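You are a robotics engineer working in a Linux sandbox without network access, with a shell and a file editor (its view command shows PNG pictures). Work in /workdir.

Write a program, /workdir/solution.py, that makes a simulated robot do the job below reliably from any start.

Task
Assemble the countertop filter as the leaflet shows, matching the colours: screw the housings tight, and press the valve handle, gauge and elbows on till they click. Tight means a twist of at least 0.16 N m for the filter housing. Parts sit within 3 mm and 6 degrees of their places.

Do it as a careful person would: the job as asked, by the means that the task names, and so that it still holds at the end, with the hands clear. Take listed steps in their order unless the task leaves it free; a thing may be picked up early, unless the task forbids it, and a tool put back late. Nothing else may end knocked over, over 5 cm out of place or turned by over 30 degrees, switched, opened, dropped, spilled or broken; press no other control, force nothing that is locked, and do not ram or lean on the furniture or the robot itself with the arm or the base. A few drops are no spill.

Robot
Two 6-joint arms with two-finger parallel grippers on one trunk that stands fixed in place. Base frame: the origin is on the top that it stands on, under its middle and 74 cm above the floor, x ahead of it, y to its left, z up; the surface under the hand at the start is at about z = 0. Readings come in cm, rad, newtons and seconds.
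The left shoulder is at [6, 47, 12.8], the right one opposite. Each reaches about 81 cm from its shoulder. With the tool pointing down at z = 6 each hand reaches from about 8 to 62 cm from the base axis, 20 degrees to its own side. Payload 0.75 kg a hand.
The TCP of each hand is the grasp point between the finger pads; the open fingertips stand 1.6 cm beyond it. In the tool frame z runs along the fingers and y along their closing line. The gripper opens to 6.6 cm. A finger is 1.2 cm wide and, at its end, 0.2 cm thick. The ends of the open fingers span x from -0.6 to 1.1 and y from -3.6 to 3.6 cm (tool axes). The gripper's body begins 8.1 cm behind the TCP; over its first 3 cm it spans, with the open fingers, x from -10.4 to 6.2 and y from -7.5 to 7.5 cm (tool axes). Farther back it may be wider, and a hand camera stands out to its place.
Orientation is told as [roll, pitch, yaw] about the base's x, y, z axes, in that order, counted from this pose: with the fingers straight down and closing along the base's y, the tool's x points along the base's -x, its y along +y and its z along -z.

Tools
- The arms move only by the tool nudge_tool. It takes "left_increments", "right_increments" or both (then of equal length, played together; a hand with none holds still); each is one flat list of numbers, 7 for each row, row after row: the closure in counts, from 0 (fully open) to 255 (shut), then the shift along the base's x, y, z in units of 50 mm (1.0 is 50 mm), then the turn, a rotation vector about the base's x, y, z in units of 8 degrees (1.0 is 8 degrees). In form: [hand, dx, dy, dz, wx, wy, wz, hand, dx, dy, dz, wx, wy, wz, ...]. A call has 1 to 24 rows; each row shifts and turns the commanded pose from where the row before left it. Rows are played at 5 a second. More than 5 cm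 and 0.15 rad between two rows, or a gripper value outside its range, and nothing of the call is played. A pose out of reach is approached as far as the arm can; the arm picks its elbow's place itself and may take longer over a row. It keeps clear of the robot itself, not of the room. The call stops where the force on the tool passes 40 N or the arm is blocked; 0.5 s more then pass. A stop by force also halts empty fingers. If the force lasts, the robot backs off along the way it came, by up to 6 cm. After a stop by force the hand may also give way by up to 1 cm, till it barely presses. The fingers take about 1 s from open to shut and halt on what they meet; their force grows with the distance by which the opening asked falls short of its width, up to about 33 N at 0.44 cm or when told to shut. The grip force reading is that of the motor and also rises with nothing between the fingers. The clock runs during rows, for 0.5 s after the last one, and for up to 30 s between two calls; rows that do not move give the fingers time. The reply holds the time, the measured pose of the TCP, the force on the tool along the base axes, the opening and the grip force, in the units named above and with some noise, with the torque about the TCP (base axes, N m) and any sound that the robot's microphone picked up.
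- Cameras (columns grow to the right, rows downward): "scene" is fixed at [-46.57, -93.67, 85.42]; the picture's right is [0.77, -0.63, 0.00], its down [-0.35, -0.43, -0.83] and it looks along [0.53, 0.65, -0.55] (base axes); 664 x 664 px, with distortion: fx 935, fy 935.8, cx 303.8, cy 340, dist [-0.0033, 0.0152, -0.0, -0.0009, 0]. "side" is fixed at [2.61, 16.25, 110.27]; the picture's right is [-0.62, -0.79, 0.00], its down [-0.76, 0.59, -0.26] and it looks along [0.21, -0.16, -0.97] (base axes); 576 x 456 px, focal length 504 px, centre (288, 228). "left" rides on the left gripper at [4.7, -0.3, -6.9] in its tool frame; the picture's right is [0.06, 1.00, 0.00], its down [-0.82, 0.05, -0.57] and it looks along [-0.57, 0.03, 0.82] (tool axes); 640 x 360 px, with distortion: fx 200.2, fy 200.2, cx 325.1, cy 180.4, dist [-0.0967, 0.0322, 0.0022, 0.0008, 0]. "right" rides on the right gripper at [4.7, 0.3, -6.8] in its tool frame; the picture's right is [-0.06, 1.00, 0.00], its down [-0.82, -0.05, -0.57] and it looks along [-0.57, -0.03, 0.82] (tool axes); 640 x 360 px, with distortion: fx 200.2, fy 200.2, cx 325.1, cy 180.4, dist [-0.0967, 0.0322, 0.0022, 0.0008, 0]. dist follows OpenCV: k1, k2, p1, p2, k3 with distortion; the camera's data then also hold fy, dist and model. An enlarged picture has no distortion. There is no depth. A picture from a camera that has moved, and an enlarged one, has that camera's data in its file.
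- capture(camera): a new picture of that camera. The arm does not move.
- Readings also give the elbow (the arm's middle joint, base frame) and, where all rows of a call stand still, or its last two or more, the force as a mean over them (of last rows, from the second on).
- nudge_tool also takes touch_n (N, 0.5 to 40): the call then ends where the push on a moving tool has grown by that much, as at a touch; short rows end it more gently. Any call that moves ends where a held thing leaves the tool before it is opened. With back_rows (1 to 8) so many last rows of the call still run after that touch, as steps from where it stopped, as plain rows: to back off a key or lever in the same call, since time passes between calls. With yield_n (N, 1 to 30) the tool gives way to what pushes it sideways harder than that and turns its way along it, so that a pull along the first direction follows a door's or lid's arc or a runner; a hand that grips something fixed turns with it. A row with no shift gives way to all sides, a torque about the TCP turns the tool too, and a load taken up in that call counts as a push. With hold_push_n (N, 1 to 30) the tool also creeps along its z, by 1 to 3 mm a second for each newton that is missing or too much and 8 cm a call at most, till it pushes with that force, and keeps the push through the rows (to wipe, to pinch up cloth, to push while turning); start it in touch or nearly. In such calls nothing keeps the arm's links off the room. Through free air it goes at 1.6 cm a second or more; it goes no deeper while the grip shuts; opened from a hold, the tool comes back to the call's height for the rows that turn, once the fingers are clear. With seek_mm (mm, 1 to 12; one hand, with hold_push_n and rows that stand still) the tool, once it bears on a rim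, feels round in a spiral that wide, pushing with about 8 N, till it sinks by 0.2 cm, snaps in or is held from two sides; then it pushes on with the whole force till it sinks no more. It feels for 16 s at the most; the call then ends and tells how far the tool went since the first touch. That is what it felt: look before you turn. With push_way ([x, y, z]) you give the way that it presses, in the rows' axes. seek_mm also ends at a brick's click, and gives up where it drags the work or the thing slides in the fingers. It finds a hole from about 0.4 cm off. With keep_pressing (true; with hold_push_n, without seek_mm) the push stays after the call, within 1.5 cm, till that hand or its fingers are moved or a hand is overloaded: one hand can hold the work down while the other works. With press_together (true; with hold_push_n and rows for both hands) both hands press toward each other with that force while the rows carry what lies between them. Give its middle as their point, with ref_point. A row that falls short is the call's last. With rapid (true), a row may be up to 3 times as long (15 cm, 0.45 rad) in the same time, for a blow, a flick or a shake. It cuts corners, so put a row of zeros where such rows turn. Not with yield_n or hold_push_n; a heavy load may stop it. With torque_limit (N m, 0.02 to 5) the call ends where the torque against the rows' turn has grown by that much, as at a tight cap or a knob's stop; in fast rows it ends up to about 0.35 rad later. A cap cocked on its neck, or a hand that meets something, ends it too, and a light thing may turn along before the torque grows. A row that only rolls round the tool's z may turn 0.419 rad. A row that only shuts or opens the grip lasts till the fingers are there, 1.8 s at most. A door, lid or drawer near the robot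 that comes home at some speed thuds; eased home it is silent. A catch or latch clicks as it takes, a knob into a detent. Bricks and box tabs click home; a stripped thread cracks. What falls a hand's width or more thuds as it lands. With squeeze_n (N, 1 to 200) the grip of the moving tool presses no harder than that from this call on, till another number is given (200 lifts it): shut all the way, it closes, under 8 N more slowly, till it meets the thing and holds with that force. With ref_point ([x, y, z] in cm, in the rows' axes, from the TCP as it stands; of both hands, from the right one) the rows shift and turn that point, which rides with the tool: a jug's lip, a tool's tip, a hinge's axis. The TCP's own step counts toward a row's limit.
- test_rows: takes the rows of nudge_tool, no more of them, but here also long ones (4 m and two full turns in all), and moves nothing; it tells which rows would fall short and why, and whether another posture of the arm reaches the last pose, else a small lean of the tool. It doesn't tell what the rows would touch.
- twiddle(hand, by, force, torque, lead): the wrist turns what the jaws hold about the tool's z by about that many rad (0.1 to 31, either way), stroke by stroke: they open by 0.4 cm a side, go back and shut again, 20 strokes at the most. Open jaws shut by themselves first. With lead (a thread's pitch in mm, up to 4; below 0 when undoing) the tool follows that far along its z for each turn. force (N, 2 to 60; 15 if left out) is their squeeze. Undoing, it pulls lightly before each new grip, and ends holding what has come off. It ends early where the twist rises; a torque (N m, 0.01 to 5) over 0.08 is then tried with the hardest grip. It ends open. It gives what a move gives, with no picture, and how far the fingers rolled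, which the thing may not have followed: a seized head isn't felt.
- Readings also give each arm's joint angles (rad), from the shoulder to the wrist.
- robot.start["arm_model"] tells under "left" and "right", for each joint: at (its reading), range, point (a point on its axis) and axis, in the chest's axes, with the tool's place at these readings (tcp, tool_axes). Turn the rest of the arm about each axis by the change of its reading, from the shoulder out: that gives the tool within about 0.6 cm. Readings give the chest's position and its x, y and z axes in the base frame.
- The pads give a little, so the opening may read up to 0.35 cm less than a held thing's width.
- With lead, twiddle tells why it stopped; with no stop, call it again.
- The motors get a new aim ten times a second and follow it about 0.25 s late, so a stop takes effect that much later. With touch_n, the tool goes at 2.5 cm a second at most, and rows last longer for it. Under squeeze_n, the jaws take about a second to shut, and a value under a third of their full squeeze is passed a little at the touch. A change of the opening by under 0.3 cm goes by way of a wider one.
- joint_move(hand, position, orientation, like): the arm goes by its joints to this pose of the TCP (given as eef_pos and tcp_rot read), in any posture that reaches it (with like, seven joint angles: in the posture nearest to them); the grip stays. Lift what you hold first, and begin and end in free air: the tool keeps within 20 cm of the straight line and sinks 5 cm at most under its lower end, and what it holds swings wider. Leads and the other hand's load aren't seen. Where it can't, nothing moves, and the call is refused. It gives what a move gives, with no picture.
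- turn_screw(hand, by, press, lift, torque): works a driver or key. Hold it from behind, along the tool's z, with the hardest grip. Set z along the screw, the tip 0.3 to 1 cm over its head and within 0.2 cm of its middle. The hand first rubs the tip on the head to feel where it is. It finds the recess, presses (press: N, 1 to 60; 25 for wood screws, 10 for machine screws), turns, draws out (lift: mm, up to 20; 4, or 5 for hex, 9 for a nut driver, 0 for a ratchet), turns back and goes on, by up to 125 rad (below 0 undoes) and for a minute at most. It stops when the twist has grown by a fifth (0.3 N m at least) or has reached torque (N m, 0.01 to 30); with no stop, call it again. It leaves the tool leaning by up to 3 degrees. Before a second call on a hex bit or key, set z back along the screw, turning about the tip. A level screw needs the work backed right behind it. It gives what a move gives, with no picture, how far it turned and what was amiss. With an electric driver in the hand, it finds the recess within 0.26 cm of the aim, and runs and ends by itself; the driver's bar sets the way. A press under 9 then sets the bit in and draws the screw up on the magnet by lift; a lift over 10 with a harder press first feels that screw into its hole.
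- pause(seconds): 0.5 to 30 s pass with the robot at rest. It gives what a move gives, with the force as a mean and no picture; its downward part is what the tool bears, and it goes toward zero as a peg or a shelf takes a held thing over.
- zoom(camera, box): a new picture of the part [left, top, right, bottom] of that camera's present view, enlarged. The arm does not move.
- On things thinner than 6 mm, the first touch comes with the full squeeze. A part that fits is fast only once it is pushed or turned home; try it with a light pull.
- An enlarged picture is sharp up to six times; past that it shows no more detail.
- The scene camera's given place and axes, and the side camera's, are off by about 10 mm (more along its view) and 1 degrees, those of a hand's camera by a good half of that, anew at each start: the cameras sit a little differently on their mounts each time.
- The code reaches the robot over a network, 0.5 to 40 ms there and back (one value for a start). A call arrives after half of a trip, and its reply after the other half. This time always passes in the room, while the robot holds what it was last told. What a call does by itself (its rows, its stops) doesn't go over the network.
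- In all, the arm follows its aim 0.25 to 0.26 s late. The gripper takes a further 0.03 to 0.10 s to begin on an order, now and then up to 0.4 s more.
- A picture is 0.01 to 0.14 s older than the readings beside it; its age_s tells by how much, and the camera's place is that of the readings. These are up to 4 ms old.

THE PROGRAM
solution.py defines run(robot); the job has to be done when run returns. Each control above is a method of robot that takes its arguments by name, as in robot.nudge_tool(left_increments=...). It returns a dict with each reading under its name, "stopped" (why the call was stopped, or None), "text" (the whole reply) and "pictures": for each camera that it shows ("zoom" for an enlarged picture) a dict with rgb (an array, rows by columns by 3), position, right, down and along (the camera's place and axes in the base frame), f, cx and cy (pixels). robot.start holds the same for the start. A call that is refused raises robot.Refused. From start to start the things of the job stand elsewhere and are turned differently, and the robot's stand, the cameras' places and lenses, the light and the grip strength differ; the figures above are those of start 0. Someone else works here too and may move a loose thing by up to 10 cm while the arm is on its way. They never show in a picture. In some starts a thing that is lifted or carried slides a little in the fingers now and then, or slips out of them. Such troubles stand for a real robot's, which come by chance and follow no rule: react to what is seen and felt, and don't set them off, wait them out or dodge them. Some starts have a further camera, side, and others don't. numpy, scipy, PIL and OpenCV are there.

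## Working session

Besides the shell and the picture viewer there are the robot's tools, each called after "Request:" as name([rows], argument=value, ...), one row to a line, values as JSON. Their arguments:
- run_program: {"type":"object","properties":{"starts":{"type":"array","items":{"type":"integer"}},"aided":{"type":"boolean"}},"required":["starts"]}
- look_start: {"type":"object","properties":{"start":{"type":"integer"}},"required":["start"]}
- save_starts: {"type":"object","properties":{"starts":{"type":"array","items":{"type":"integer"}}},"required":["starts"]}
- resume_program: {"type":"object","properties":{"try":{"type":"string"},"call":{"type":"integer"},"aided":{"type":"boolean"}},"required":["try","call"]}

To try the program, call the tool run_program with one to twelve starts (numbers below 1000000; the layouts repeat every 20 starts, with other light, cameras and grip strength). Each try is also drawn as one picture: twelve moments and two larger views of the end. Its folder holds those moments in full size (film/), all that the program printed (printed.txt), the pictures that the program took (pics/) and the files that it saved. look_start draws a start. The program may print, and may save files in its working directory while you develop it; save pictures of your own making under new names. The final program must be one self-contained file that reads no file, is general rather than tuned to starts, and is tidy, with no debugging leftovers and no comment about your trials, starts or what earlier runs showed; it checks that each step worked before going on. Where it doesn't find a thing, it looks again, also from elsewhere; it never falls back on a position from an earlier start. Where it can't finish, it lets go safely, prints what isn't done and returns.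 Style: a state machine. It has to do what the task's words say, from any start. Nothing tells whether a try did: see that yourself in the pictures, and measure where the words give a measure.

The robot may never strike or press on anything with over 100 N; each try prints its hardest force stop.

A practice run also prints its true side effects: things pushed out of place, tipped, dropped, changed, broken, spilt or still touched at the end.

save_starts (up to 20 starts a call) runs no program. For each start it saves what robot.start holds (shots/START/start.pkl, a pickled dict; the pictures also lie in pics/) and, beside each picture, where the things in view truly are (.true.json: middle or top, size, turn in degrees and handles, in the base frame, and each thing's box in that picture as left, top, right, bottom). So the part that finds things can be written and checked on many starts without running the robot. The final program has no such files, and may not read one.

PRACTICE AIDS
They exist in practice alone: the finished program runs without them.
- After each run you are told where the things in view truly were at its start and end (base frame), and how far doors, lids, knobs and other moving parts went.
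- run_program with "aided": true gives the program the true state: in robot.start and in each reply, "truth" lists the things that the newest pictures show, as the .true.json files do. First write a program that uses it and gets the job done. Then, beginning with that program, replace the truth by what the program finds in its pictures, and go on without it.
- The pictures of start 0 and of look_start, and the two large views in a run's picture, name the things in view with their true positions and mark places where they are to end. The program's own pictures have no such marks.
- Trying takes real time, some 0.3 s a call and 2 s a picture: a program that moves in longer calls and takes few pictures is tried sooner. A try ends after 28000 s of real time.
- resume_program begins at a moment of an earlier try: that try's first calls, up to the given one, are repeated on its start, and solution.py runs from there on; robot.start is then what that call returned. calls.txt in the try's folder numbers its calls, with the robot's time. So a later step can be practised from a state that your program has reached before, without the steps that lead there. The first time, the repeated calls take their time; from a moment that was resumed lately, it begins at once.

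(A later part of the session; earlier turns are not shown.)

```bash
cd /workdir; wc -l src/*; ls dev; ls runs | tail -5; cat dev/build.sh; cat dev/ed.py
```

```text
   13 src/00_head.py
  103 src/10_geometry.py
  238 src/20_shapes.py
  142 src/25_parts.py
  164 src/30_vision.py
   47 src/40_kinematics.py
  239 src/50_arm.py
  119 src/60_room.py
  253 src/70_search.py
  214 src/80_plan.py
  477 src/90_machine.py
 2009 total
__pycache__
a1.py
base0.py
base1.py
br.sh
build.sh
c1.py
cfit.pkl
e_drop.py
e_fric.py
e_log.py
e_survey.py
e_x.py
ed.py
g1.py
g2.py
g3.py
g4.py
g5.py
g6.py
geo.py
hfit.pkl
lib.py
mont.py
mv.py
off.py
ov.py
oz.py
p1.py
pr.sh
rg.sh
sb.sh
sl.py
src_026
t1.py
t10.py
t11.py
t12.py
t13.py
t14.py
t15.py
t2.py
t20.py
t21.py
t22.py
t23.py
t24.py
t25.py
t26.py
t27.py
t3.py
t30.py
t31.py
t32.py
t33.py
t34.py
t35.py
t36.py
t37.py
t38.py
t39.py
t4.py
t40.py
t41.py
t42.py
t43.py
t44.py
t5.py
t6.py
t7.py
t8.py
t9.py
tab.py
026_start35
026_start36
026_start37
026_start38
026_start39
#!/bin/sh
# usage: build.sh [epilogue files]
cd /workdir && cat src/*.py "$@" > solution.py && python3 -m py_compile solution.py
def sub(f,a,b,count=1):
    import glob
    f=glob.glob(f'/workdir/src/{f}*')[0] if '/' not in f else f
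    s=open(f).read()
    assert s.count(a)>=1,(f,a[:60],'missing')
    assert count!=1 or s.count(a)==1,(f,a[:60],s.count(a))
    open(f,'w').write(s.replace(a,b))
def span(f,a,b,new):
    import glob
    f=glob.glob(f'/workdir/src/{f}*')[0] if '/' not in f else f
    s=open(f).read(); i=s.index(a); j=s.index(b,i) if b else len(s)
    open(f,'w').write(s[:i]+new+s[j:])
```

```bash
cd /workdir; cat src/00_head* src/10_geometry* src/40_kin* src/50_arm*
```

```text
"""Assemble the countertop filter."""
import itertools
from contextlib import suppress
from dataclasses import dataclass, field, replace
from enum import Enum, auto
from functools import cached_property, lru_cache, partial

import cv2
import numpy as np
from scipy.optimize import least_squares
from scipy.spatial import ConvexHull
from scipy.spatial.transform import Rotation


# ---------------------------------------------------------------------------
# Geometry. Lengths are in cm, angles in rad, poses are 4 x 4 matrices.
# ---------------------------------------------------------------------------

DEG = np.pi / 180
X, Y, Z = np.eye(3)


def turn(vector):
    """The pose that turns by a rotation vector."""
    pose = np.eye(4)
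    pose[:3, :3] = cv2.Rodrigues(np.asarray(vector, float))[0]
    return pose


def shift(vector):
    pose = np.eye(4)
    pose[:3, 3] = vector
    return pose


def turn_about(point, vector):
    return shift(point) @ turn(vector) @ shift(-np.asarray(point))


def inverse(pose):
    result = np.eye(4)
    result[:3, :3] = pose[:3, :3].T
    result[:3, 3] = -pose[:3, 3] @ pose[:3, :3]
    return result


def apply(pose, points):
    return np.asarray(points, float) @ pose[:3, :3].T + pose[:3, 3]


def rotation_vector(pose):
    return Rotation.from_matrix(pose[:3, :3]).as_rotvec()


def angle_of(pose):
    return norm(rotation_vector(pose))


def norm(vectors):
    return np.sqrt(np.square(vectors).sum(-1))


def unit(vectors):
    return vectors / (norm(vectors)[..., None] + 1e-12)


def wrap(angle, period=2 * np.pi):
    return (angle + period / 2) % period - period / 2


def swing(start, end):
    """The shortest rotation vector from one unit vector to another."""
    axis = np.cross(start, end)
    return unit(axis) * np.arctan2(norm(axis), start @ end)


def tilt_of(pose):
    return np.arccos(np.clip(pose[2, 2], -1, 1))


def stands(pose):
    return tilt_of(pose) < 30 * DEG


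def yaw_of(pose):
    """The turn about the vertical that is left when the pose's tilt is taken out."""
    return np.arctan2(pose[1, 0] - pose[0, 1], pose[0, 0] + pose[1, 1])


def upright(place, yaw=0.0):
    return shift(place) @ turn(Z * yaw)


def level(pose):
    return upright(pose[:3, 3], yaw_of(pose))


def blend(start, end, share):
    """A pose on the straight way from one pose to another."""
    return (shift(share * (end[:3, 3] - start[:3, 3]))
            @ turn_about(start[:3, 3], share * rotation_vector(end @ inverse(start))) @ start)


def circle(radius, z=0.0, centre=(0, 0), start=0.0, end=360.0, count=49):
    angles = np.linspace(start, end, count) * DEG
    return np.c_[centre[0] + radius * np.cos(angles), centre[1] + radius * np.sin(angles), np.full(count, z)]


def lathe(profile, centre=(0, 0), count=49):
    """The points of a round body, from its (radius, z) pairs."""
    return np.vstack([circle(radius, z, centre, count=count)[1:] for radius, z in profile])


def box(xs, ys, zs):
    return np.array(list(itertools.product(xs, ys, zs)), float)


# ---------------------------------------------------------------------------
# Kinematics
# ---------------------------------------------------------------------------

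POINT_DOWN = turn(Y * np.pi)
FLANGE = turn(Y * np.pi / 2)
MOVING_JOINTS = [0, 1, 3, 4, 5, 6]


class Linkage:
    """Waist, shoulder, elbow and a wrist whose three axes meet; the left arm mirrors the right."""

    def __init__(self, model, chest):
        points, at = np.array(model["point"]), model["at"]
        side = model["axis"][0][2]
        self.signs = np.array([side, 1, 1, side, 1, side])
        self.limits = np.array(model["range"])[MOVING_JOINTS]
        self.shoulder = points[1] + chest
        self.upper, self.fore, self.tool = norm(np.diff([points[1], points[3], points[5], model["tcp"]], axis=0))
        upper, heading = points[3] - points[1], side * at[0]
        self.crook = np.arctan2(upper[0] * np.cos(heading) + upper[1] * np.sin(heading), upper[2]) - at[1]

    def pose(self, joints):
        waist, shoulder, elbow, roll, pitch, spin = joints
        return (upright(self.shoulder, waist) @ turn(Y * (shoulder + self.crook)) @ shift(Z * self.upper)
                @ turn(Y * (elbow - self.crook - np.pi / 2)) @ shift(X * self.fore)
                @ turn(X * roll) @ turn(Y * pitch) @ turn(X * spin) @ shift(X * self.tool) @ FLANGE)

    def levers(self, joints):
        """How far out the wrist is from the shoulder and from the elbow, in arm segments."""
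        fore = np.sin(joints[1] + joints[2])
        return np.array([0, np.sin(joints[1] + self.crook) + fore, fore, 0, 0, 0])

    def stretch(self, pose):
        """How much farther the wrist could go from the shoulder."""
        return self.upper + self.fore - norm(apply(pose, -Z * self.tool) - self.shoulder)

    def joints(self, pose):
        wrist = apply(pose, -Z * self.tool) - self.shoulder
        span = min(norm(wrist), self.upper + self.fore - 1e-6)
        waist = np.arctan2(wrist[1], wrist[0])
        bend = np.arccos((span ** 2 - self.upper ** 2 - self.fore ** 2) / (2 * self.upper * self.fore))
        lean = np.arctan2(norm(wrist[:2]), wrist[2]) - np.arctan2(self.fore * np.sin(bend), self.upper + self.fore * np.cos(bend))
        rest = inverse(turn(Z * waist) @ turn(Y * (lean + bend - np.pi / 2))) @ pose @ inverse(FLANGE)
        return np.array([waist, lean - self.crook, bend + self.crook, np.arctan2(rest[1, 0], -rest[2, 0]),
                         np.arccos(np.clip(rest[0, 0], -1, 1)), np.arctan2(rest[0, 1], rest[0, 2])])


# ---------------------------------------------------------------------------
# One arm with its gripper and camera
# ---------------------------------------------------------------------------

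FULL_WIDTH = 6.6
PAD = np.array([0.15, 0, 1.3])
JOINT_SPRINGS = np.array([43, 200, 190, 50, 37, 15])
JOINT_FRICTION = np.array([6, 1, 1, 2.5, 1.5, 6]) / 1000
ERROR_SPREAD = np.r_[[0.03] * 6, 0.01, 0.01, [0.008] * 3, [0.12] * 3]
ROOM_FRONT, ROOM_LEFT = 66.0, 61.0


class Setback(Exception):
    """A step didn't work."""


class Blocked(Setback):
    """There is no clear way to a pose, and nothing has moved."""


def tool_pose(pad, yaw, lean=0.0):
    """The pose with the pads at a point; a lean above zero swings the fingers away from the camera's side."""
    return upright(pad, yaw) @ turn(-Y * lean) @ POINT_DOWN @ shift(-PAD)


class Arm:
    """Poses are true ones: `errors` holds the joints' offsets, their sag and the tool's offset from the readings."""

    def __init__(self, robot, side):
        self.robot, self.side = robot, side
        self.linkage = Linkage(robot.start["arm_model"][side], np.array(robot.start["chest position"]))
        self.errors, self.cast = np.zeros(len(ERROR_SPREAD)), np.zeros(3)
        self.closure, self.heard = 0.0, ""
        self.take_readings(robot.start)
        self.aim, self.trim, self.adrift = self.joints, np.zeros(6), True
        self.lens = Picture(robot.start["pictures"][side])
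        self.mount = self.given_mount = inverse(self.lens.pose) @ self.linkage.pose(self.joints)

    def take_readings(self, reply):
        self.width = float(reply[f"{self.side}_width"])
        self.force, self.torque = np.array(reply[f"{self.side}_ft_force"]), np.array(reply[f"{self.side}_wrist_torque"])
        attitude = turn(Rotation.from_euler("xyz", reply[f"{self.side}_tcp_rot"]).as_rotvec())
        self.joints = self.linkage.joints(shift(reply[f"{self.side}_eef_pos"]) @ attitude @ POINT_DOWN)
        self.heard += str(reply.get("heard", ""))

    def drift(self, joints, errors):
        return errors[:6] + self.linkage.levers(joints) * [0, *errors[6:8], 0, 0, 0]

    def pose_at(self, joints, errors=None):
        errors = self.errors if errors is None else errors
        return self.linkage.pose(joints + self.drift(joints, errors)) @ shift(errors[11:]) @ turn(errors[8:11])

    def joints_for(self, pose):
        joints = self.linkage.joints(pose @ turn(-self.errors[8:11]) @ shift(-self.errors[11:]))
        return joints - self.drift(joints - self.drift(joints, self.errors), self.errors)

    @property
    def pose(self):
        return self.pose_at(self.joints)

    @property
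    def camera(self):
        return self.pose @ inverse(self.mount)

    @property
    def twist(self):
        return abs(self.torque @ self.pose[:3, 2])

    def sag(self, joints):
        return 0.012 * self.linkage.levers(joints)

    def reaches(self, pose, spare=0.5):
        """Whether the joints have room to spare at a pose, with the back of the upper arm off the wall."""
        if self.linkage.stretch(pose) < spare:
            return False
        joints = self.joints_for(pose)
        margins = np.array([0.3, 0.04, 0.05, 0.8, 0.06, 0.2])
        back = self.linkage.shoulder[1] + self.linkage.upper * np.sin(joints[1]) * np.sin(joints[0])
        return bool((joints > self.linkage.limits[:, 0] + margins).all() and (joints < self.linkage.limits[:, 1] - margins).all()
                    and joints[4] > 0.3 and back < ROOM_LEFT - 2.5)

    def eased(self, pose, pivot=PAD, spare=0.5):
        """The pose, leant about a point of the tool as little as brings it within reach, or None."""
        across = unit(np.cross(Z, pose[:3, 3] - self.linkage.shoulder))
        for lean in sorted(np.arange(-30, 31) * 1.5 * DEG, key=abs):
            leant = turn_about(apply(pose, pivot), across * lean) @ pose
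            if self.reaches(leant, spare):
                return leant
        return None

    def station(self, radius, heading, height, lean=0.0):
        """A pose that faces away from the shoulder; the heading counts toward the other arm."""
        heading *= -np.sign(self.linkage.shoulder[1])
        place = self.linkage.shoulder[:2] + radius * np.array([np.cos(heading), np.sin(heading)])
        return tool_pose([*place, height], heading, lean)

    def reset(self, pose):
        """Go to a pose by the joints, after which the aim is known exactly."""
        aim = self.joints_for(pose)
        aim -= self.sag(aim)
        pose, like = self.linkage.pose(aim), np.insert(aim * self.linkage.signs, 2, 0)
        angles = Rotation.from_matrix((pose @ inverse(POINT_DOWN))[:3, :3]).as_euler("xyz")
        self.take_readings(self.robot.joint_move(hand=self.side, position=pose[:3, 3].tolist(),
                                                 orientation=angles.tolist(), like=like.tolist()))
        self.aim, self.adrift = aim, False

    def play(self, aims, **options):
        """Send aims as rows. The robot rounds each shift to 0.01 cm, so the places are rounded first."""
        for first in range(0, len(aims), 24):
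            batch, rows = aims[first:first + 24], []
            for before, after in itertools.pairwise(map(self.linkage.pose, [self.aim, *batch])):
                rows += [self.closure, *(after.round(2) - before.round(2))[:3, 3] / 5,
                         *rotation_vector(after @ inverse(before)) / (8 * DEG)]
            reply = self.robot.nudge_tool(**{f"{self.side}_increments": [float(value) for value in rows]}, **options)
            self.take_readings(reply)
            self.aim = batch[-1]
            if reply["stopped"] or "out of reach" in reply["text"]:
                self.aim, self.adrift = self.joints - self.sag(self.joints), True
                raise Setback(reply["stopped"] or "a pose was out of reach")

    def follow(self, way, step, push=0.0, **options):
        """Pass through closely spaced joint angles, by `step` cm a row at most, and slowly near both ends.

        The aims run ahead of the joints by as much as weight and friction hold them back, and by a push downward.
        """
        aims, drag = [self.aim], np.zeros(6)
        for before, joints in itertools.pairwise([self.joints, *way]):
            drag, sag = np.clip(drag + (joints - before) / 0.002, -1, 1), self.sag(joints)
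            aims.append(joints - sag + drag * (JOINT_FRICTION + 0.55 * abs(sag)) + self.trim + self.yielding(joints, push))
        pairs = list(itertools.pairwise(map(self.linkage.pose, aims)))
        lengths = np.array([norm((after - before)[:3, 3]) for before, after in pairs])
        angles = np.array([norm(rotation_vector(after @ inverse(before))) for before, after in pairs])
        covered = np.cumsum(lengths) - lengths / 2
        steps = np.minimum(step, 0.7 + 0.5 * np.minimum(covered, lengths.sum() - covered))
        rows = np.r_[0, np.cumsum(np.maximum(lengths / steps, angles / 0.13) + 1e-6)]
        times = np.linspace(0, rows[-1], int(np.ceil(rows[-1])) + 1)[1:]
        self.play([*np.array([np.interp(times, rows, values) for values in np.transpose(aims)]).T, aims[-1]], **options)

    def move(self, goal, push=0.0, **options):
        """Move straight to a pose, and learn from how far the joints that moved end from it."""
        start, before = self.pose, self.joints
        way = [self.joints_for(blend(start, goal, share)) for share in np.linspace(0, 1, 13)[1:]]
        self.follow(way, 0.6, push, **options)
        if not push:
            self.trim = np.clip(self.trim + 0.5 * (way[-1] - self.joints) * (abs(way[-1] - before) > 0.003), -0.008, 0.008)

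    def steer(self, goal, point, push=0.0):
        """Move toward a pose so that a point of the tool gets where the pose has it.

        Small sideways errors are left to the wrist, whose joints stick the least.
        """
        pose, target = self.pose, apply(goal, point)
        twist = rotation_vector(goal @ inverse(pose))
        if norm((target - apply(pose, point))[:2]) < 0.4 and norm(twist[:2]) < 1.5 * DEG:
            pose = turn_about(apply(pose, point), Z * twist[2]) @ pose
            wrist, here = apply(pose, -Z * self.linkage.tool), apply(pose, point)
            goal = turn_about(wrist, np.cross(Z, target - here) / (here - wrist)[2]) @ pose
            goal = shift(target - apply(goal, point)) @ goal
        self.move(goal, push)

    def yielding(self, joints, force):
        """How far the joints give way under a push of the tool straight down."""
        if not force:
            return 0.0
        heights = [apply(self.linkage.pose(joints + change), PAD)[2] for change in 1e-4 * np.eye(7, 6)]
        return -force * (np.array(heights[:6]) - heights[6]) / 1e-2 / JOINT_SPRINGS

    def set_opening(self, width):
        """The opening that the next move brings about."""
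        self.closure = np.clip(255 * (1 - width / FULL_WIDTH), 0, 255)

    def grip(self, width):
        self.set_opening(width)
        self.play([self.aim] * 3)

    def look(self, points=None):
        """A view from the hand's camera: all of it, or an enlargement of some points in the room."""
        if points is None:
            reply = self.robot.capture(camera=self.side)
        else:
            pixels, size = self.lens.project(apply(inverse(self.camera), points)), self.lens.size
            half = size * np.clip(((np.ptp(pixels, axis=0) + 24) / size).max(), 1 / 6, 0.9) / 2
            middle = np.clip((pixels.min(0) + pixels.max(0)) / 2, half, size - half)
            reply = self.robot.zoom(camera=self.side, box=[int(value) for value in (*(middle - half), *(middle + half))])
        self.heard += str(reply.get("heard", ""))
        picture = Picture(reply["pictures"][self.side if points is None else "zoom"])
        picture.remove_cast(self.cast)
        self.joints = self.linkage.joints(picture.pose @ self.given_mount)
        return View(self, picture, self.joints, round(self.width, 1))


@dataclass(eq=False)
class View:
    """A picture with the arm's state. Its methods take and give poses in the room."""
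    arm: Arm
    picture: Picture
    joints: np.ndarray
    width: float

    @property
    def camera(self):
        return self.arm.pose_at(self.joints) @ inverse(self.arm.mount)

    def blockers(self, things):
        to_camera = inverse(self.camera)
        return ([(solid, self.arm.mount) for solid in finger_shape(self.width).solids]
                + [(solid, to_camera @ pose) for solid, pose in things])

    def fit(self, shape, guess, things=(), prior=None, **options):
        camera = self.camera
        prior = inverse(camera) @ (guess if prior is None else prior)
        fit = fit_shape(self.picture, shape, inverse(camera) @ guess, prior, self.blockers(things), **options)
        return replace(fit, pose=camera @ fit.pose)

    def sweep(self, shape, pose, offsets, gap, things=()):
        camera = self.camera
        fit = sweep(self.picture, shape, inverse(camera) @ pose, offsets @ camera[:3, :3], gap, self.blockers(things))
        return replace(fit, pose=camera @ fit.pose)

    def values(self, image, points):
        return self.picture.values(image, apply(inverse(self.camera), points))

    def shows(self, points, things=()):
        """Which of the points are in plain view."""
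        seen = apply(inverse(self.camera), points)
        plain = self.picture.shows(self.picture.project(seen)) & (seen[:, 2] > 3)
        lines = unit(seen)
        for solid, place in self.blockers(things):
            middle = apply(place, solid.middle)
            near = plain & (np.square(lines @ middle) > middle @ middle - solid.radius ** 2)
            plain[near] = ~solid.hides(place, seen[near], 0.1)
        return plain

    def overlooks(self, points):
        """Whether the camera looks down on points steeply enough."""
        camera = self.camera[:3, 3]
        return norm(points[..., :2] - camera[:2]) < 1.1 * camera[2] + 4
```

```bash
cd /workdir; cat src/90_machine*
```

```text
# ---------------------------------------------------------------------------
# The state machine
# ---------------------------------------------------------------------------

STATIONS = [(26, 15, 28, -15), (41, 10, 28, 0), (41, 45, 28, 0), (41, 76, 28, 0), (26, 62, 28, -15)]
MOST_SETBACKS, MOST_ATTEMPTS = 10, 40
SCREW_PUSH = 4


class State(Enum):
    SURVEY = auto()
    CHOOSE = auto()
    SEARCH = auto()
    PLAN = auto()
    APPROACH = auto()
    GRASP = auto()
    LIFT = auto()
    SET_DOWN = auto()
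    AIM = auto()
    INSERT = auto()
    PRESS = auto()
    RELEASE = auto()
    STRADDLE = auto()
    SCREW = auto()
    REVISIT = auto()
    CHECK = auto()
    RECOVER = auto()
    REROUTE = auto()
    FINISH = auto()
    END = auto()


class Assembly:
    """Each state is the method of its name, and returns the next state. A setback leads to RECOVER."""

    def __init__(self, robot):
        self.troubles = (Setback, robot.Refused)
        self.room = Room([Arm(robot, side) for side in ("left", "right")], list_jobs())
        self.arm, self.job, self.part = self.room.arms[0], self.room.jobs[0], self.room.parts[0]
        self.leg = self.stroke = None
        self.held = None  # the part's pose in the tool's frame
        self.foot = None  # the foot's pose as the working hand saw it last
        self.surveyed = False

    def run(self):
        state = State.SURVEY
        while state is not State.END:
            try:
                state = getattr(self, state.name.lower())()
            except self.troubles as setback:
                print(f"{self.job.name}, {state.name.lower()}: {setback}")
                self.job.setbacks += 1
                state = State.RECOVER if self.job.setbacks < MOST_SETBACKS + 3 else State.FINISH

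    # Moves that the states share

    def use(self, arm):
        if arm is not self.arm:
            self.go(parking(self.arm))
        self.arm = arm

    def reachable(self, tool, pivot=PAD):
        tool = self.arm.eased(tool, pivot, 0.3)
        if tool is None:
            raise Blocked("the place is out of reach")
        return tool

    def go(self, tool, lowest=4.0):
        self.arm.set_opening(FULL_WIDTH)
        travel(self.arm, self.reachable(tool), self.room.obstacles(self.arm), lowest=lowest)

    def steer_hand(self, tool):
        self.arm.steer(self.reachable(tool), PAD)

    def tool_for(self, pose):
        """The tool's pose that brings the held part to a pose."""
        if angle_of(self.held @ self.leg.hold.tool) > 12 * DEG:
            raise Setback("the part has turned in the fingers")
        return self.reachable(pose @ inverse(self.held), self.held[:3, 3])

    def carry(self, pose):
        load = apply(self.held, self.job.kind.shape.points[::3])
        travel(self.arm, self.tool_for(pose), self.room.obstacles(self.arm, self.part), load)

    def steer_part(self, pose, push=0.0):
        self.arm.steer(self.tool_for(pose), self.held[:3, 3], push)

    def let_go(self):
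        self.arm.grip(FULL_WIDTH if self.leg is None else max(self.leg.hold.pinch.opening, self.arm.width))
        self.held = None
        lift(self.arm, self.job.kind.top(self.part.pose) + 4.5)

    def tour(self, arm, stations):
        self.use(arm)
        views = []
        for radius, heading, height, lean in stations:
            with suppress(Blocked):
                self.go(arm.station(radius, heading * DEG, height, lean * DEG), lowest=18)
                views.append(arm.look())
        return views

    # Poses that the states share

    def on_part(self):
        """The tool's pose for the grip. The fingertips keep off the surface, and farther after each snag."""
        kind, pose, tool = self.job.kind, self.part.pose, self.part.pose @ self.leg.hold.tool
        floor = min(kind.bottom(pose) + 0.35 + 0.5 * len(self.part.snags), kind.top(pose) - 0.4)
        return shift(Z * max(floor - apply(tool, finger_shape(0).points)[:, 2].min(), 0)) @ tool

    def over_part(self, gap):
        """The tool's pose with the fingertips a gap above the part."""
        tool = self.part.pose @ self.leg.hold.tool
        return shift(Z * (self.job.kind.top(self.part.pose) + gap + 0.4 - apply(tool, PAD)[2])) @ tool

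    def seat(self, height):
        """The part's pose over its seat, in the turn that the leg ends with."""
        spin = yaw_of(inverse(self.foot) @ self.leg.end.pose)
        return self.foot @ self.job.seat(height) @ turn(Z * (spin - wrap(spin, self.job.kind.period or YAW_STEP)))

    def on_housing(self, turned=0.0, rise=0.0):
        """The tool's pose on the housing, so far along its stroke."""
        height = self.offset()[2] + rise - THREAD_LENGTH * turned / THREAD_TURN
        return self.foot @ self.job.seat(height) @ turn(Z * (self.stroke.start - turned - yaw_of(self.foot))) @ self.stroke.hold.tool

    def offset(self):
        """Where the part's underside is, counted from the plate at its seat."""
        return (inverse(self.foot @ self.job.seat(0)) @ self.part.pose)[:3, 3]

    # Looks and feels that the states share

    def surroundings(self):
        return self.room.screens(self.part) + [(solid, self.foot) for solid in FOOT.solids]

    def see_part(self, reach, turned=False, strict=False):
        """Look at the part that rests under the hand."""
        kind = self.job.kind
        fit = locate(self.arm.look(), kind, self.part.pose, self.room.screens(self.part) + self.room.frame(), reach, turned)
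        if fit.share < (1 if strict else 0.65) * kind.clear_share:
            raise Setback("the part isn't where it was")
        self.part.pose = fit.pose

    def see_held(self, view):
        """Learn how the part lies in the hand, and tell whether that showed. Held aslant, its outline is misleading."""
        kind = self.job.kind
        if not self.grips():
            raise Setback("the part isn't between the fingers")
        fit = track_held(view, kind, self.arm.pose @ self.held, self.surroundings())
        shows = fit.share > 0.5 * kind.clear_share and not self.leg.hold.aslant
        if shows:
            self.held = inverse(self.arm.pose) @ fit.pose
        self.part.pose = self.arm.pose @ self.held
        return shows

    def see_foot(self, view):
        things = self.room.screens(self.part) + [(solid, self.part.pose) for solid in self.job.kind.screens]
        fit = track_foot(view, self.foot, things, (0.012, 0.012, 0.03, 0.6, 0.6, 0.4))
        if fit.share < 0.45 or fit.shown < 60:
            raise Setback("the foot isn't where it was")
        self.foot = fit.pose
        self.room.put_foot(fit.pose)

    def sight(self):
        """Look at the held part and the foot, and return the part's offset."""
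        view = self.arm.look()
        if not self.see_held(view):
            raise Setback("the part doesn't show in the hand")
        self.see_foot(view)
        return self.offset()

    def see_seated(self):
        """The pose of the part that the hand has let go of, counted from where it should sit."""
        job, kind, view = self.job, self.job.kind, self.arm.look()
        self.see_foot(view)
        fit = best_of(view.fit(kind.shape, self.seat(height), self.surroundings(), reach=0.2, slack=(0.02, 0.02, 0.1, 0.1, 0.1, 0.4))
                      for height in np.linspace(kind.home, kind.gates[-1].height, 4))
        if fit.share < 0.6 * kind.clear_share:
            job.seated = job.fast or job.turned > 0
            raise Setback("the part doesn't show on its seat")
        self.part.pose = fit.pose
        return inverse(self.seat(kind.home)) @ fit.pose

    def grips(self):
        return self.arm.closure == 255 and -0.5 < self.arm.width - self.leg.hold.pinch.width < 0.16

    def clicked(self):
        self.job.fast |= self.job.kind.snaps and ("snap" in self.arm.heard or "click" in self.arm.heard)
        return self.job.fast

    def take_stock(self, views):
        room = self.room
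        loose = [part for part in room.parts if part is not self.part or not self.job.seated]
        for part in room.parts:
            part.lost = True
        for kind in PLAINEST_FIRST:
            parts = [part for part in loose if part.kind is kind]
            fits = parts and find_parts(views, kind, False, table_points(0.3) + Z * 0.2, room.screens() + room.frame(), len(parts))
            for part, fit in zip(parts, [fit for fit in fits if fit.share > 0.35]):
                part.pose, part.lost = fit.pose, fit.share < 0.58
        room.spots = find_spots(views, room.screens() + room.frame())

    # The states

    def survey(self):
        """Look the table over, from other stations after each setback, and learn the arms' errors from the foot."""
        room, views = self.room, []
        for arm in room.arms:
            if arm.adrift:
                views.append(arm.look())
                arm.reset(shift(Z * 3) @ arm.pose)
                travel(arm, parking(arm), room.obstacles(arm), lowest=18)
        for arm in room.arms:
            views += self.tour(arm, np.add(STATIONS, np.sin(self.job.setbacks * np.arange(2, 6)) * [3, 8, 2, 4]))
            arm.mount = find_mount(arm, [view for view in views if view.arm is arm])
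        guess = find_foot(views)
        room.put_foot(guess)
        sightings = [(view, track_foot(view, guess, room.screens())) for view in views]
        sightings = [(view, fit) for view, fit in sightings if fit.share > 0.55 and fit.shown > 80]
        if len({view.arm for view, _ in sightings}) < len(room.arms):
            raise Setback("the foot doesn't show to both hands")
        room.foot = self.foot = calibrate(room.arms, sightings)
        for arm in room.arms:
            cast = find_cast([(view, fit) for view, fit in sightings if view.arm is arm])
            arm.cast = arm.cast + cast
            for view in (view for view in views if view.arm is arm):
                view.picture.remove_cast(cast)
        room.leaflet = find_leaflet(views)
        self.take_stock(views)
        self.surveyed = True
        return State.CHOOSE

    def choose(self):
        """The leaflet's next step; within a step the far seats go first, while nothing stands in front of them."""
        def order(job):
            place = (self.room.foot @ job.seat(0))[:3, 3]
            return job.step, not job.attempts, -min(norm(place - arm.linkage.shoulder) for arm in self.room.arms)

        jobs = [job for job in self.room.jobs if not job.done]
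        if not jobs or any(job.setbacks >= MOST_SETBACKS or job.attempts >= MOST_ATTEMPTS for job in jobs):
            return State.FINISH
        if not self.surveyed:
            return State.SURVEY
        self.job = min(jobs, key=order)
        self.job.attempts += 1
        if self.job.seated:
            return State.REVISIT
        for self.part in self.room.parts:
            if self.part.lost and (self.part.kind is self.job.kind or not self.part.sought):
                return State.SEARCH
        return State.PLAN

    def search(self):
        """Look for the lost part on the table and on the plate, from one lookout after another, till it is plain enough."""
        room, part, kind = self.room, self.part, self.part.kind
        part.sought = True
        places = table_points(0.3) + Z * 0.2
        places[PLATE.gap(apply(inverse(room.foot), places + Z)) < 0, 2] = PLATE_TOP
        best, enough = Fit(part.pose), 0.85 * kind.clear_share
        for arm, pose in lookouts(room, part.pose[:3, 3]):
            self.use(arm)
            with suppress(Blocked):
                self.go(pose, lowest=15)
                best = max(best, spot_part(arm, kind, places, room.screens() + room.frame()), key=lambda fit: fit.share)
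            if best.share > enough:
                part.pose, part.lost = best.pose, False
                return State.CHOOSE
            enough = max(enough - 0.02, 0.7 * kind.clear_share)
        raise Setback("the part doesn't show anywhere")

    def plan(self):
        parts = [part for part in self.room.parts if part.kind is self.job.kind and not part.lost]
        leg, self.part = min(((plan_leg(self.room, self.job, part), part) for part in parts), key=lambda pair: pair[0].effort)
        if leg.effort == np.inf:
            raise Setback("no hand can bring the part to its seat")
        self.leg = replace(leg, end=leg.start) if self.job.seated else leg
        return State.APPROACH

    def approach(self):
        self.use(self.leg.hold.arm)
        self.part.pose = planned = self.leg.start.pose
        self.go(self.over_part(3.5))
        self.see_part(2.4, turned=True, strict=not self.job.setbacks)
        if angle_of(self.part.pose @ inverse(planned)) > 9 * DEG or norm((self.part.pose - planned)[:2, 3]) > 1.5:
            return State.CHOOSE
        return State.GRASP

    def grasp(self):
        arm, hold = self.arm, self.leg.hold
        arm.set_opening(hold.pinch.opening)
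        for goal, play in ((partial(self.over_part, 0.7), 0.35), (self.on_part, 0.15)):
            before = self.part.pose
            for _ in range(4):
                self.steer_hand(goal())
                self.see_part(0.6)
                miss = norm((apply(goal(), PAD) - apply(arm.pose, PAD)) * [1, 1, 0.6])
                if miss < play or norm(apply(self.part.pose - before, hold.pinch.point)[:2]) > 0.9:
                    break
        if miss > 0.3:
            self.part.snags.append(arm.pose[:3, 1])
            raise Setback("the fingers don't get round the part")
        self.held, arm.heard = inverse(arm.pose) @ self.part.pose, ""
        self.held = shift(-Y * apply(self.held, hold.pinch.point)[1]) @ self.held
        arm.grip(0)
        if not self.grips():
            self.part.snags.append(arm.pose[:3, 1])
            raise Setback("the fingers didn't close on the part")
        return State.INSERT if self.job.seated and self.job.kind.snaps else State.LIFT

    def lift(self):
        self.job.seated = False
        lift(self.arm, self.arm.pose[2, 3] + 3.5)
        self.see_held(self.arm.look())
        self.part.snags.clear()
        return State.AIM if self.leg.to_seat else State.SET_DOWN

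    def set_down(self):
        """Put the part on a free spot. Where there is doubt whether it stands as meant, it is looked for afresh."""
        kind, goal = self.job.kind, self.leg.end.pose
        self.carry(shift(Z * 3) @ goal)
        self.see_held(self.arm.look())
        self.steer_part(shift(Z) @ goal)
        self.steer_part(shift(-0.25 * Z) @ goal, push=2)
        self.part.pose = kind.resting(goal, apply(self.arm.pose @ self.held, kind.hull.middle) * [1, 1, 0])
        self.part.lost = stands(goal) and (self.job.setbacks > 0 or self.leg.hold.aslant)
        self.let_go()
        return State.CHOOSE

    def aim(self):
        """Bring the part over its seat, and down to each gate in turn till it is lined up."""
        kind = self.job.kind
        self.foot = self.room.foot
        self.carry(self.seat(kind.gates[0].height + 3))
        self.sight()
        for gate in kind.gates:
            for gap in (1.3, 0.5, 0.4, 0.35, 0.3, 0.3, 0.3):
                self.steer_part(self.seat(gate.height + gap))
                offset = self.sight()
                skew = bool(kind.period) * abs(yaw_of(inverse(self.seat(0)) @ self.part.pose))
                if norm(offset[:2]) + 0.1 * (offset[2] - gate.height - 0.5) < gate.play and skew < 2 * DEG:
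                    break
            if norm(offset[:2]) > gate.play + 0.25 or skew > 4 * DEG:
                raise Setback("the part doesn't line up with its seat")
        return State.INSERT

    def insert(self):
        kind = self.job.kind
        rest = kind.home + THREAD_LENGTH * (kind is HOUSING)
        for push in (1, 3, 5):
            self.steer_part(self.seat(rest - 0.1), push)
            offset = self.sight()
            if offset[2] < rest + 0.4 and norm(offset[:2]) < 0.35 or self.clicked():
                self.job.seated = True
                return State.PRESS if kind.snaps else State.RELEASE
        raise Setback("the part doesn't go down")

    def press(self):
        """Press harder and harder till the part clicks; without a click, try it with a light pull."""
        arm, home = self.arm, self.job.kind.home
        for push in (8, 15, 22, 29):
            if not self.clicked():
                arm.move(shift(-0.2 * Z) @ arm.pose, push)
        arm.follow([arm.joints], 0.7)
        if not self.clicked():
            self.steer_part(self.seat(home + 1))
            if self.sight()[2] > home + 0.35:
                raise Setback("the part didn't click")
        self.job.fast = True
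        return State.RELEASE

    def release(self):
        self.let_go()
        return State.CHECK

    def straddle(self):
        self.stroke = plan_stroke(self.room, self.part, self.arm)
        self.use(self.stroke.hold.arm)
        self.go(self.on_housing(rise=5.5))
        for rise in (3.2, 0.5):
            self.see_seated()
            self.steer_hand(self.on_housing(rise=rise))
        return State.SCREW

    def screw(self):
        """One stroke clockwise under a light push, and back with open fingers.

        Near the thread's end it goes in steps that shrink as the twist grows. The twist that counts as tight
        is well above the one asked for, since the reading holds the wrist's own friction too.
        """
        arm, job = self.arm, self.job
        if job.turned > THREAD_TURN * (1.3 + 0.3 * job.setbacks):
            raise Setback("the housing doesn't get tight")
        self.see_seated()
        self.steer_hand(self.on_housing())
        arm.grip(0)
        if not self.grips():
            raise Setback("the fingers didn't close on the housing")
        grip, way, turned = inverse(self.on_housing()) @ arm.pose, [arm.joints], 0.0
        while turned < self.stroke.length - 0.01:
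            step = max(THREAD_TURN - 1.3 - job.turned, np.interp(job.twist, (0.12, 0.34), (0.35, 0.03)))
            step = min(step, self.stroke.length - turned)
            piece = [arm.joints_for(self.on_housing(turned + each) @ grip) for each in np.linspace(0, step, 2 + int(10 * step))[1:]]
            way, turned, job.turned = way + piece, turned + step, job.turned + step
            arm.follow(piece, 2.0, SCREW_PUSH)
            job.twist = arm.twist
            job.fast = job.twist > np.interp(job.turned - THREAD_TURN, (0, 0.3), (0.42, 0.32))
            if job.fast:
                return State.RELEASE
        arm.grip(FULL_WIDTH)
        arm.follow(way[::-1], 2.0)
        return State.SCREW

    def revisit(self):
        """Bring the hand back over the seated part, to another height each time."""
        self.use(self.leg.hold.arm)
        self.foot = self.room.foot
        self.part.pose, self.part.lost = self.seat(self.job.kind.home), False
        self.go(self.over_part(3.5 + self.job.attempts % 3))
        return State.CHECK

    def check(self):
        """A part that isn't home at a second look either is gripped again."""
        job, kind, miss = self.job, self.job.kind, self.see_seated()
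        if kind is HOUSING and not job.fast:
            return State.STRADDLE
        skew = max(tilt_of(miss), bool(kind.period) * abs(yaw_of(miss)))
        if norm(miss[:2, 3]) < 0.3 and miss[2, 3] < 0.4 and skew < 5 * DEG and (job.fast or not kind.snaps):
            job.done = True
            self.room.parts.remove(self.part)
            return State.CHOOSE
        job.doubts += 1
        if job.doubts % 2:
            raise Setback("the part isn't home")
        return State.STRADDLE if kind is HOUSING else State.PLAN

    def recover(self):
        """Get the hand into free air, and go on from what is known of the part. Every third time, survey anew."""
        job, part = self.job, self.part
        self.surveyed &= job.setbacks % 3 > 0
        if self.held is not None:
            part.pose = self.arm.pose @ self.held
            if not self.clicked() and self.grips():
                return State.REROUTE
            job.seated = self.leg.to_seat and norm(self.offset()[:2]) < 1
        self.let_go()
        part.lost = not job.seated
        return State.CHOOSE

    def reroute(self):
        """Plan anew for the part as it now lies in the hand; if that has failed before, it is set down first."""
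        arm, job = self.arm, self.job
        job.seated = False
        lift(arm, arm.pose[2, 3] - job.kind.bottom(self.part.pose) + PLATE_TOP + job.kind.gates[0].height + 3)
        self.see_held(arm.look())
        hold = Hold(arm, self.leg.hold.pinch, inverse(self.held))
        leg = replan_leg(self.room, job, self.part, hold, regrip=job.setbacks % 3 != 1 or job.setbacks >= MOST_SETBACKS)
        if leg.effort == np.inf:
            raise Setback("the part can't be set down")
        self.leg = leg
        return State.AIM if leg.to_seat else State.SET_DOWN

    def finish(self):
        """Lower what is still held till it touches, get the hand clear, and tell what isn't done."""
        arm, undone = self.arm, [job.name for job in self.room.jobs if not job.done]
        with suppress(*self.troubles):
            if self.held is not None:
                arm.move(shift(-Z * self.job.kind.bottom(arm.pose @ self.held)) @ arm.pose, touch_n=12)
        with suppress(*self.troubles):
            if undone:
                self.let_go()
            self.go(parking(arm))
        print("Not done: " + ", ".join(undone) if undone else "The filter is assembled.")
        return State.END


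def run(robot):
    Assembly(robot).run()
```

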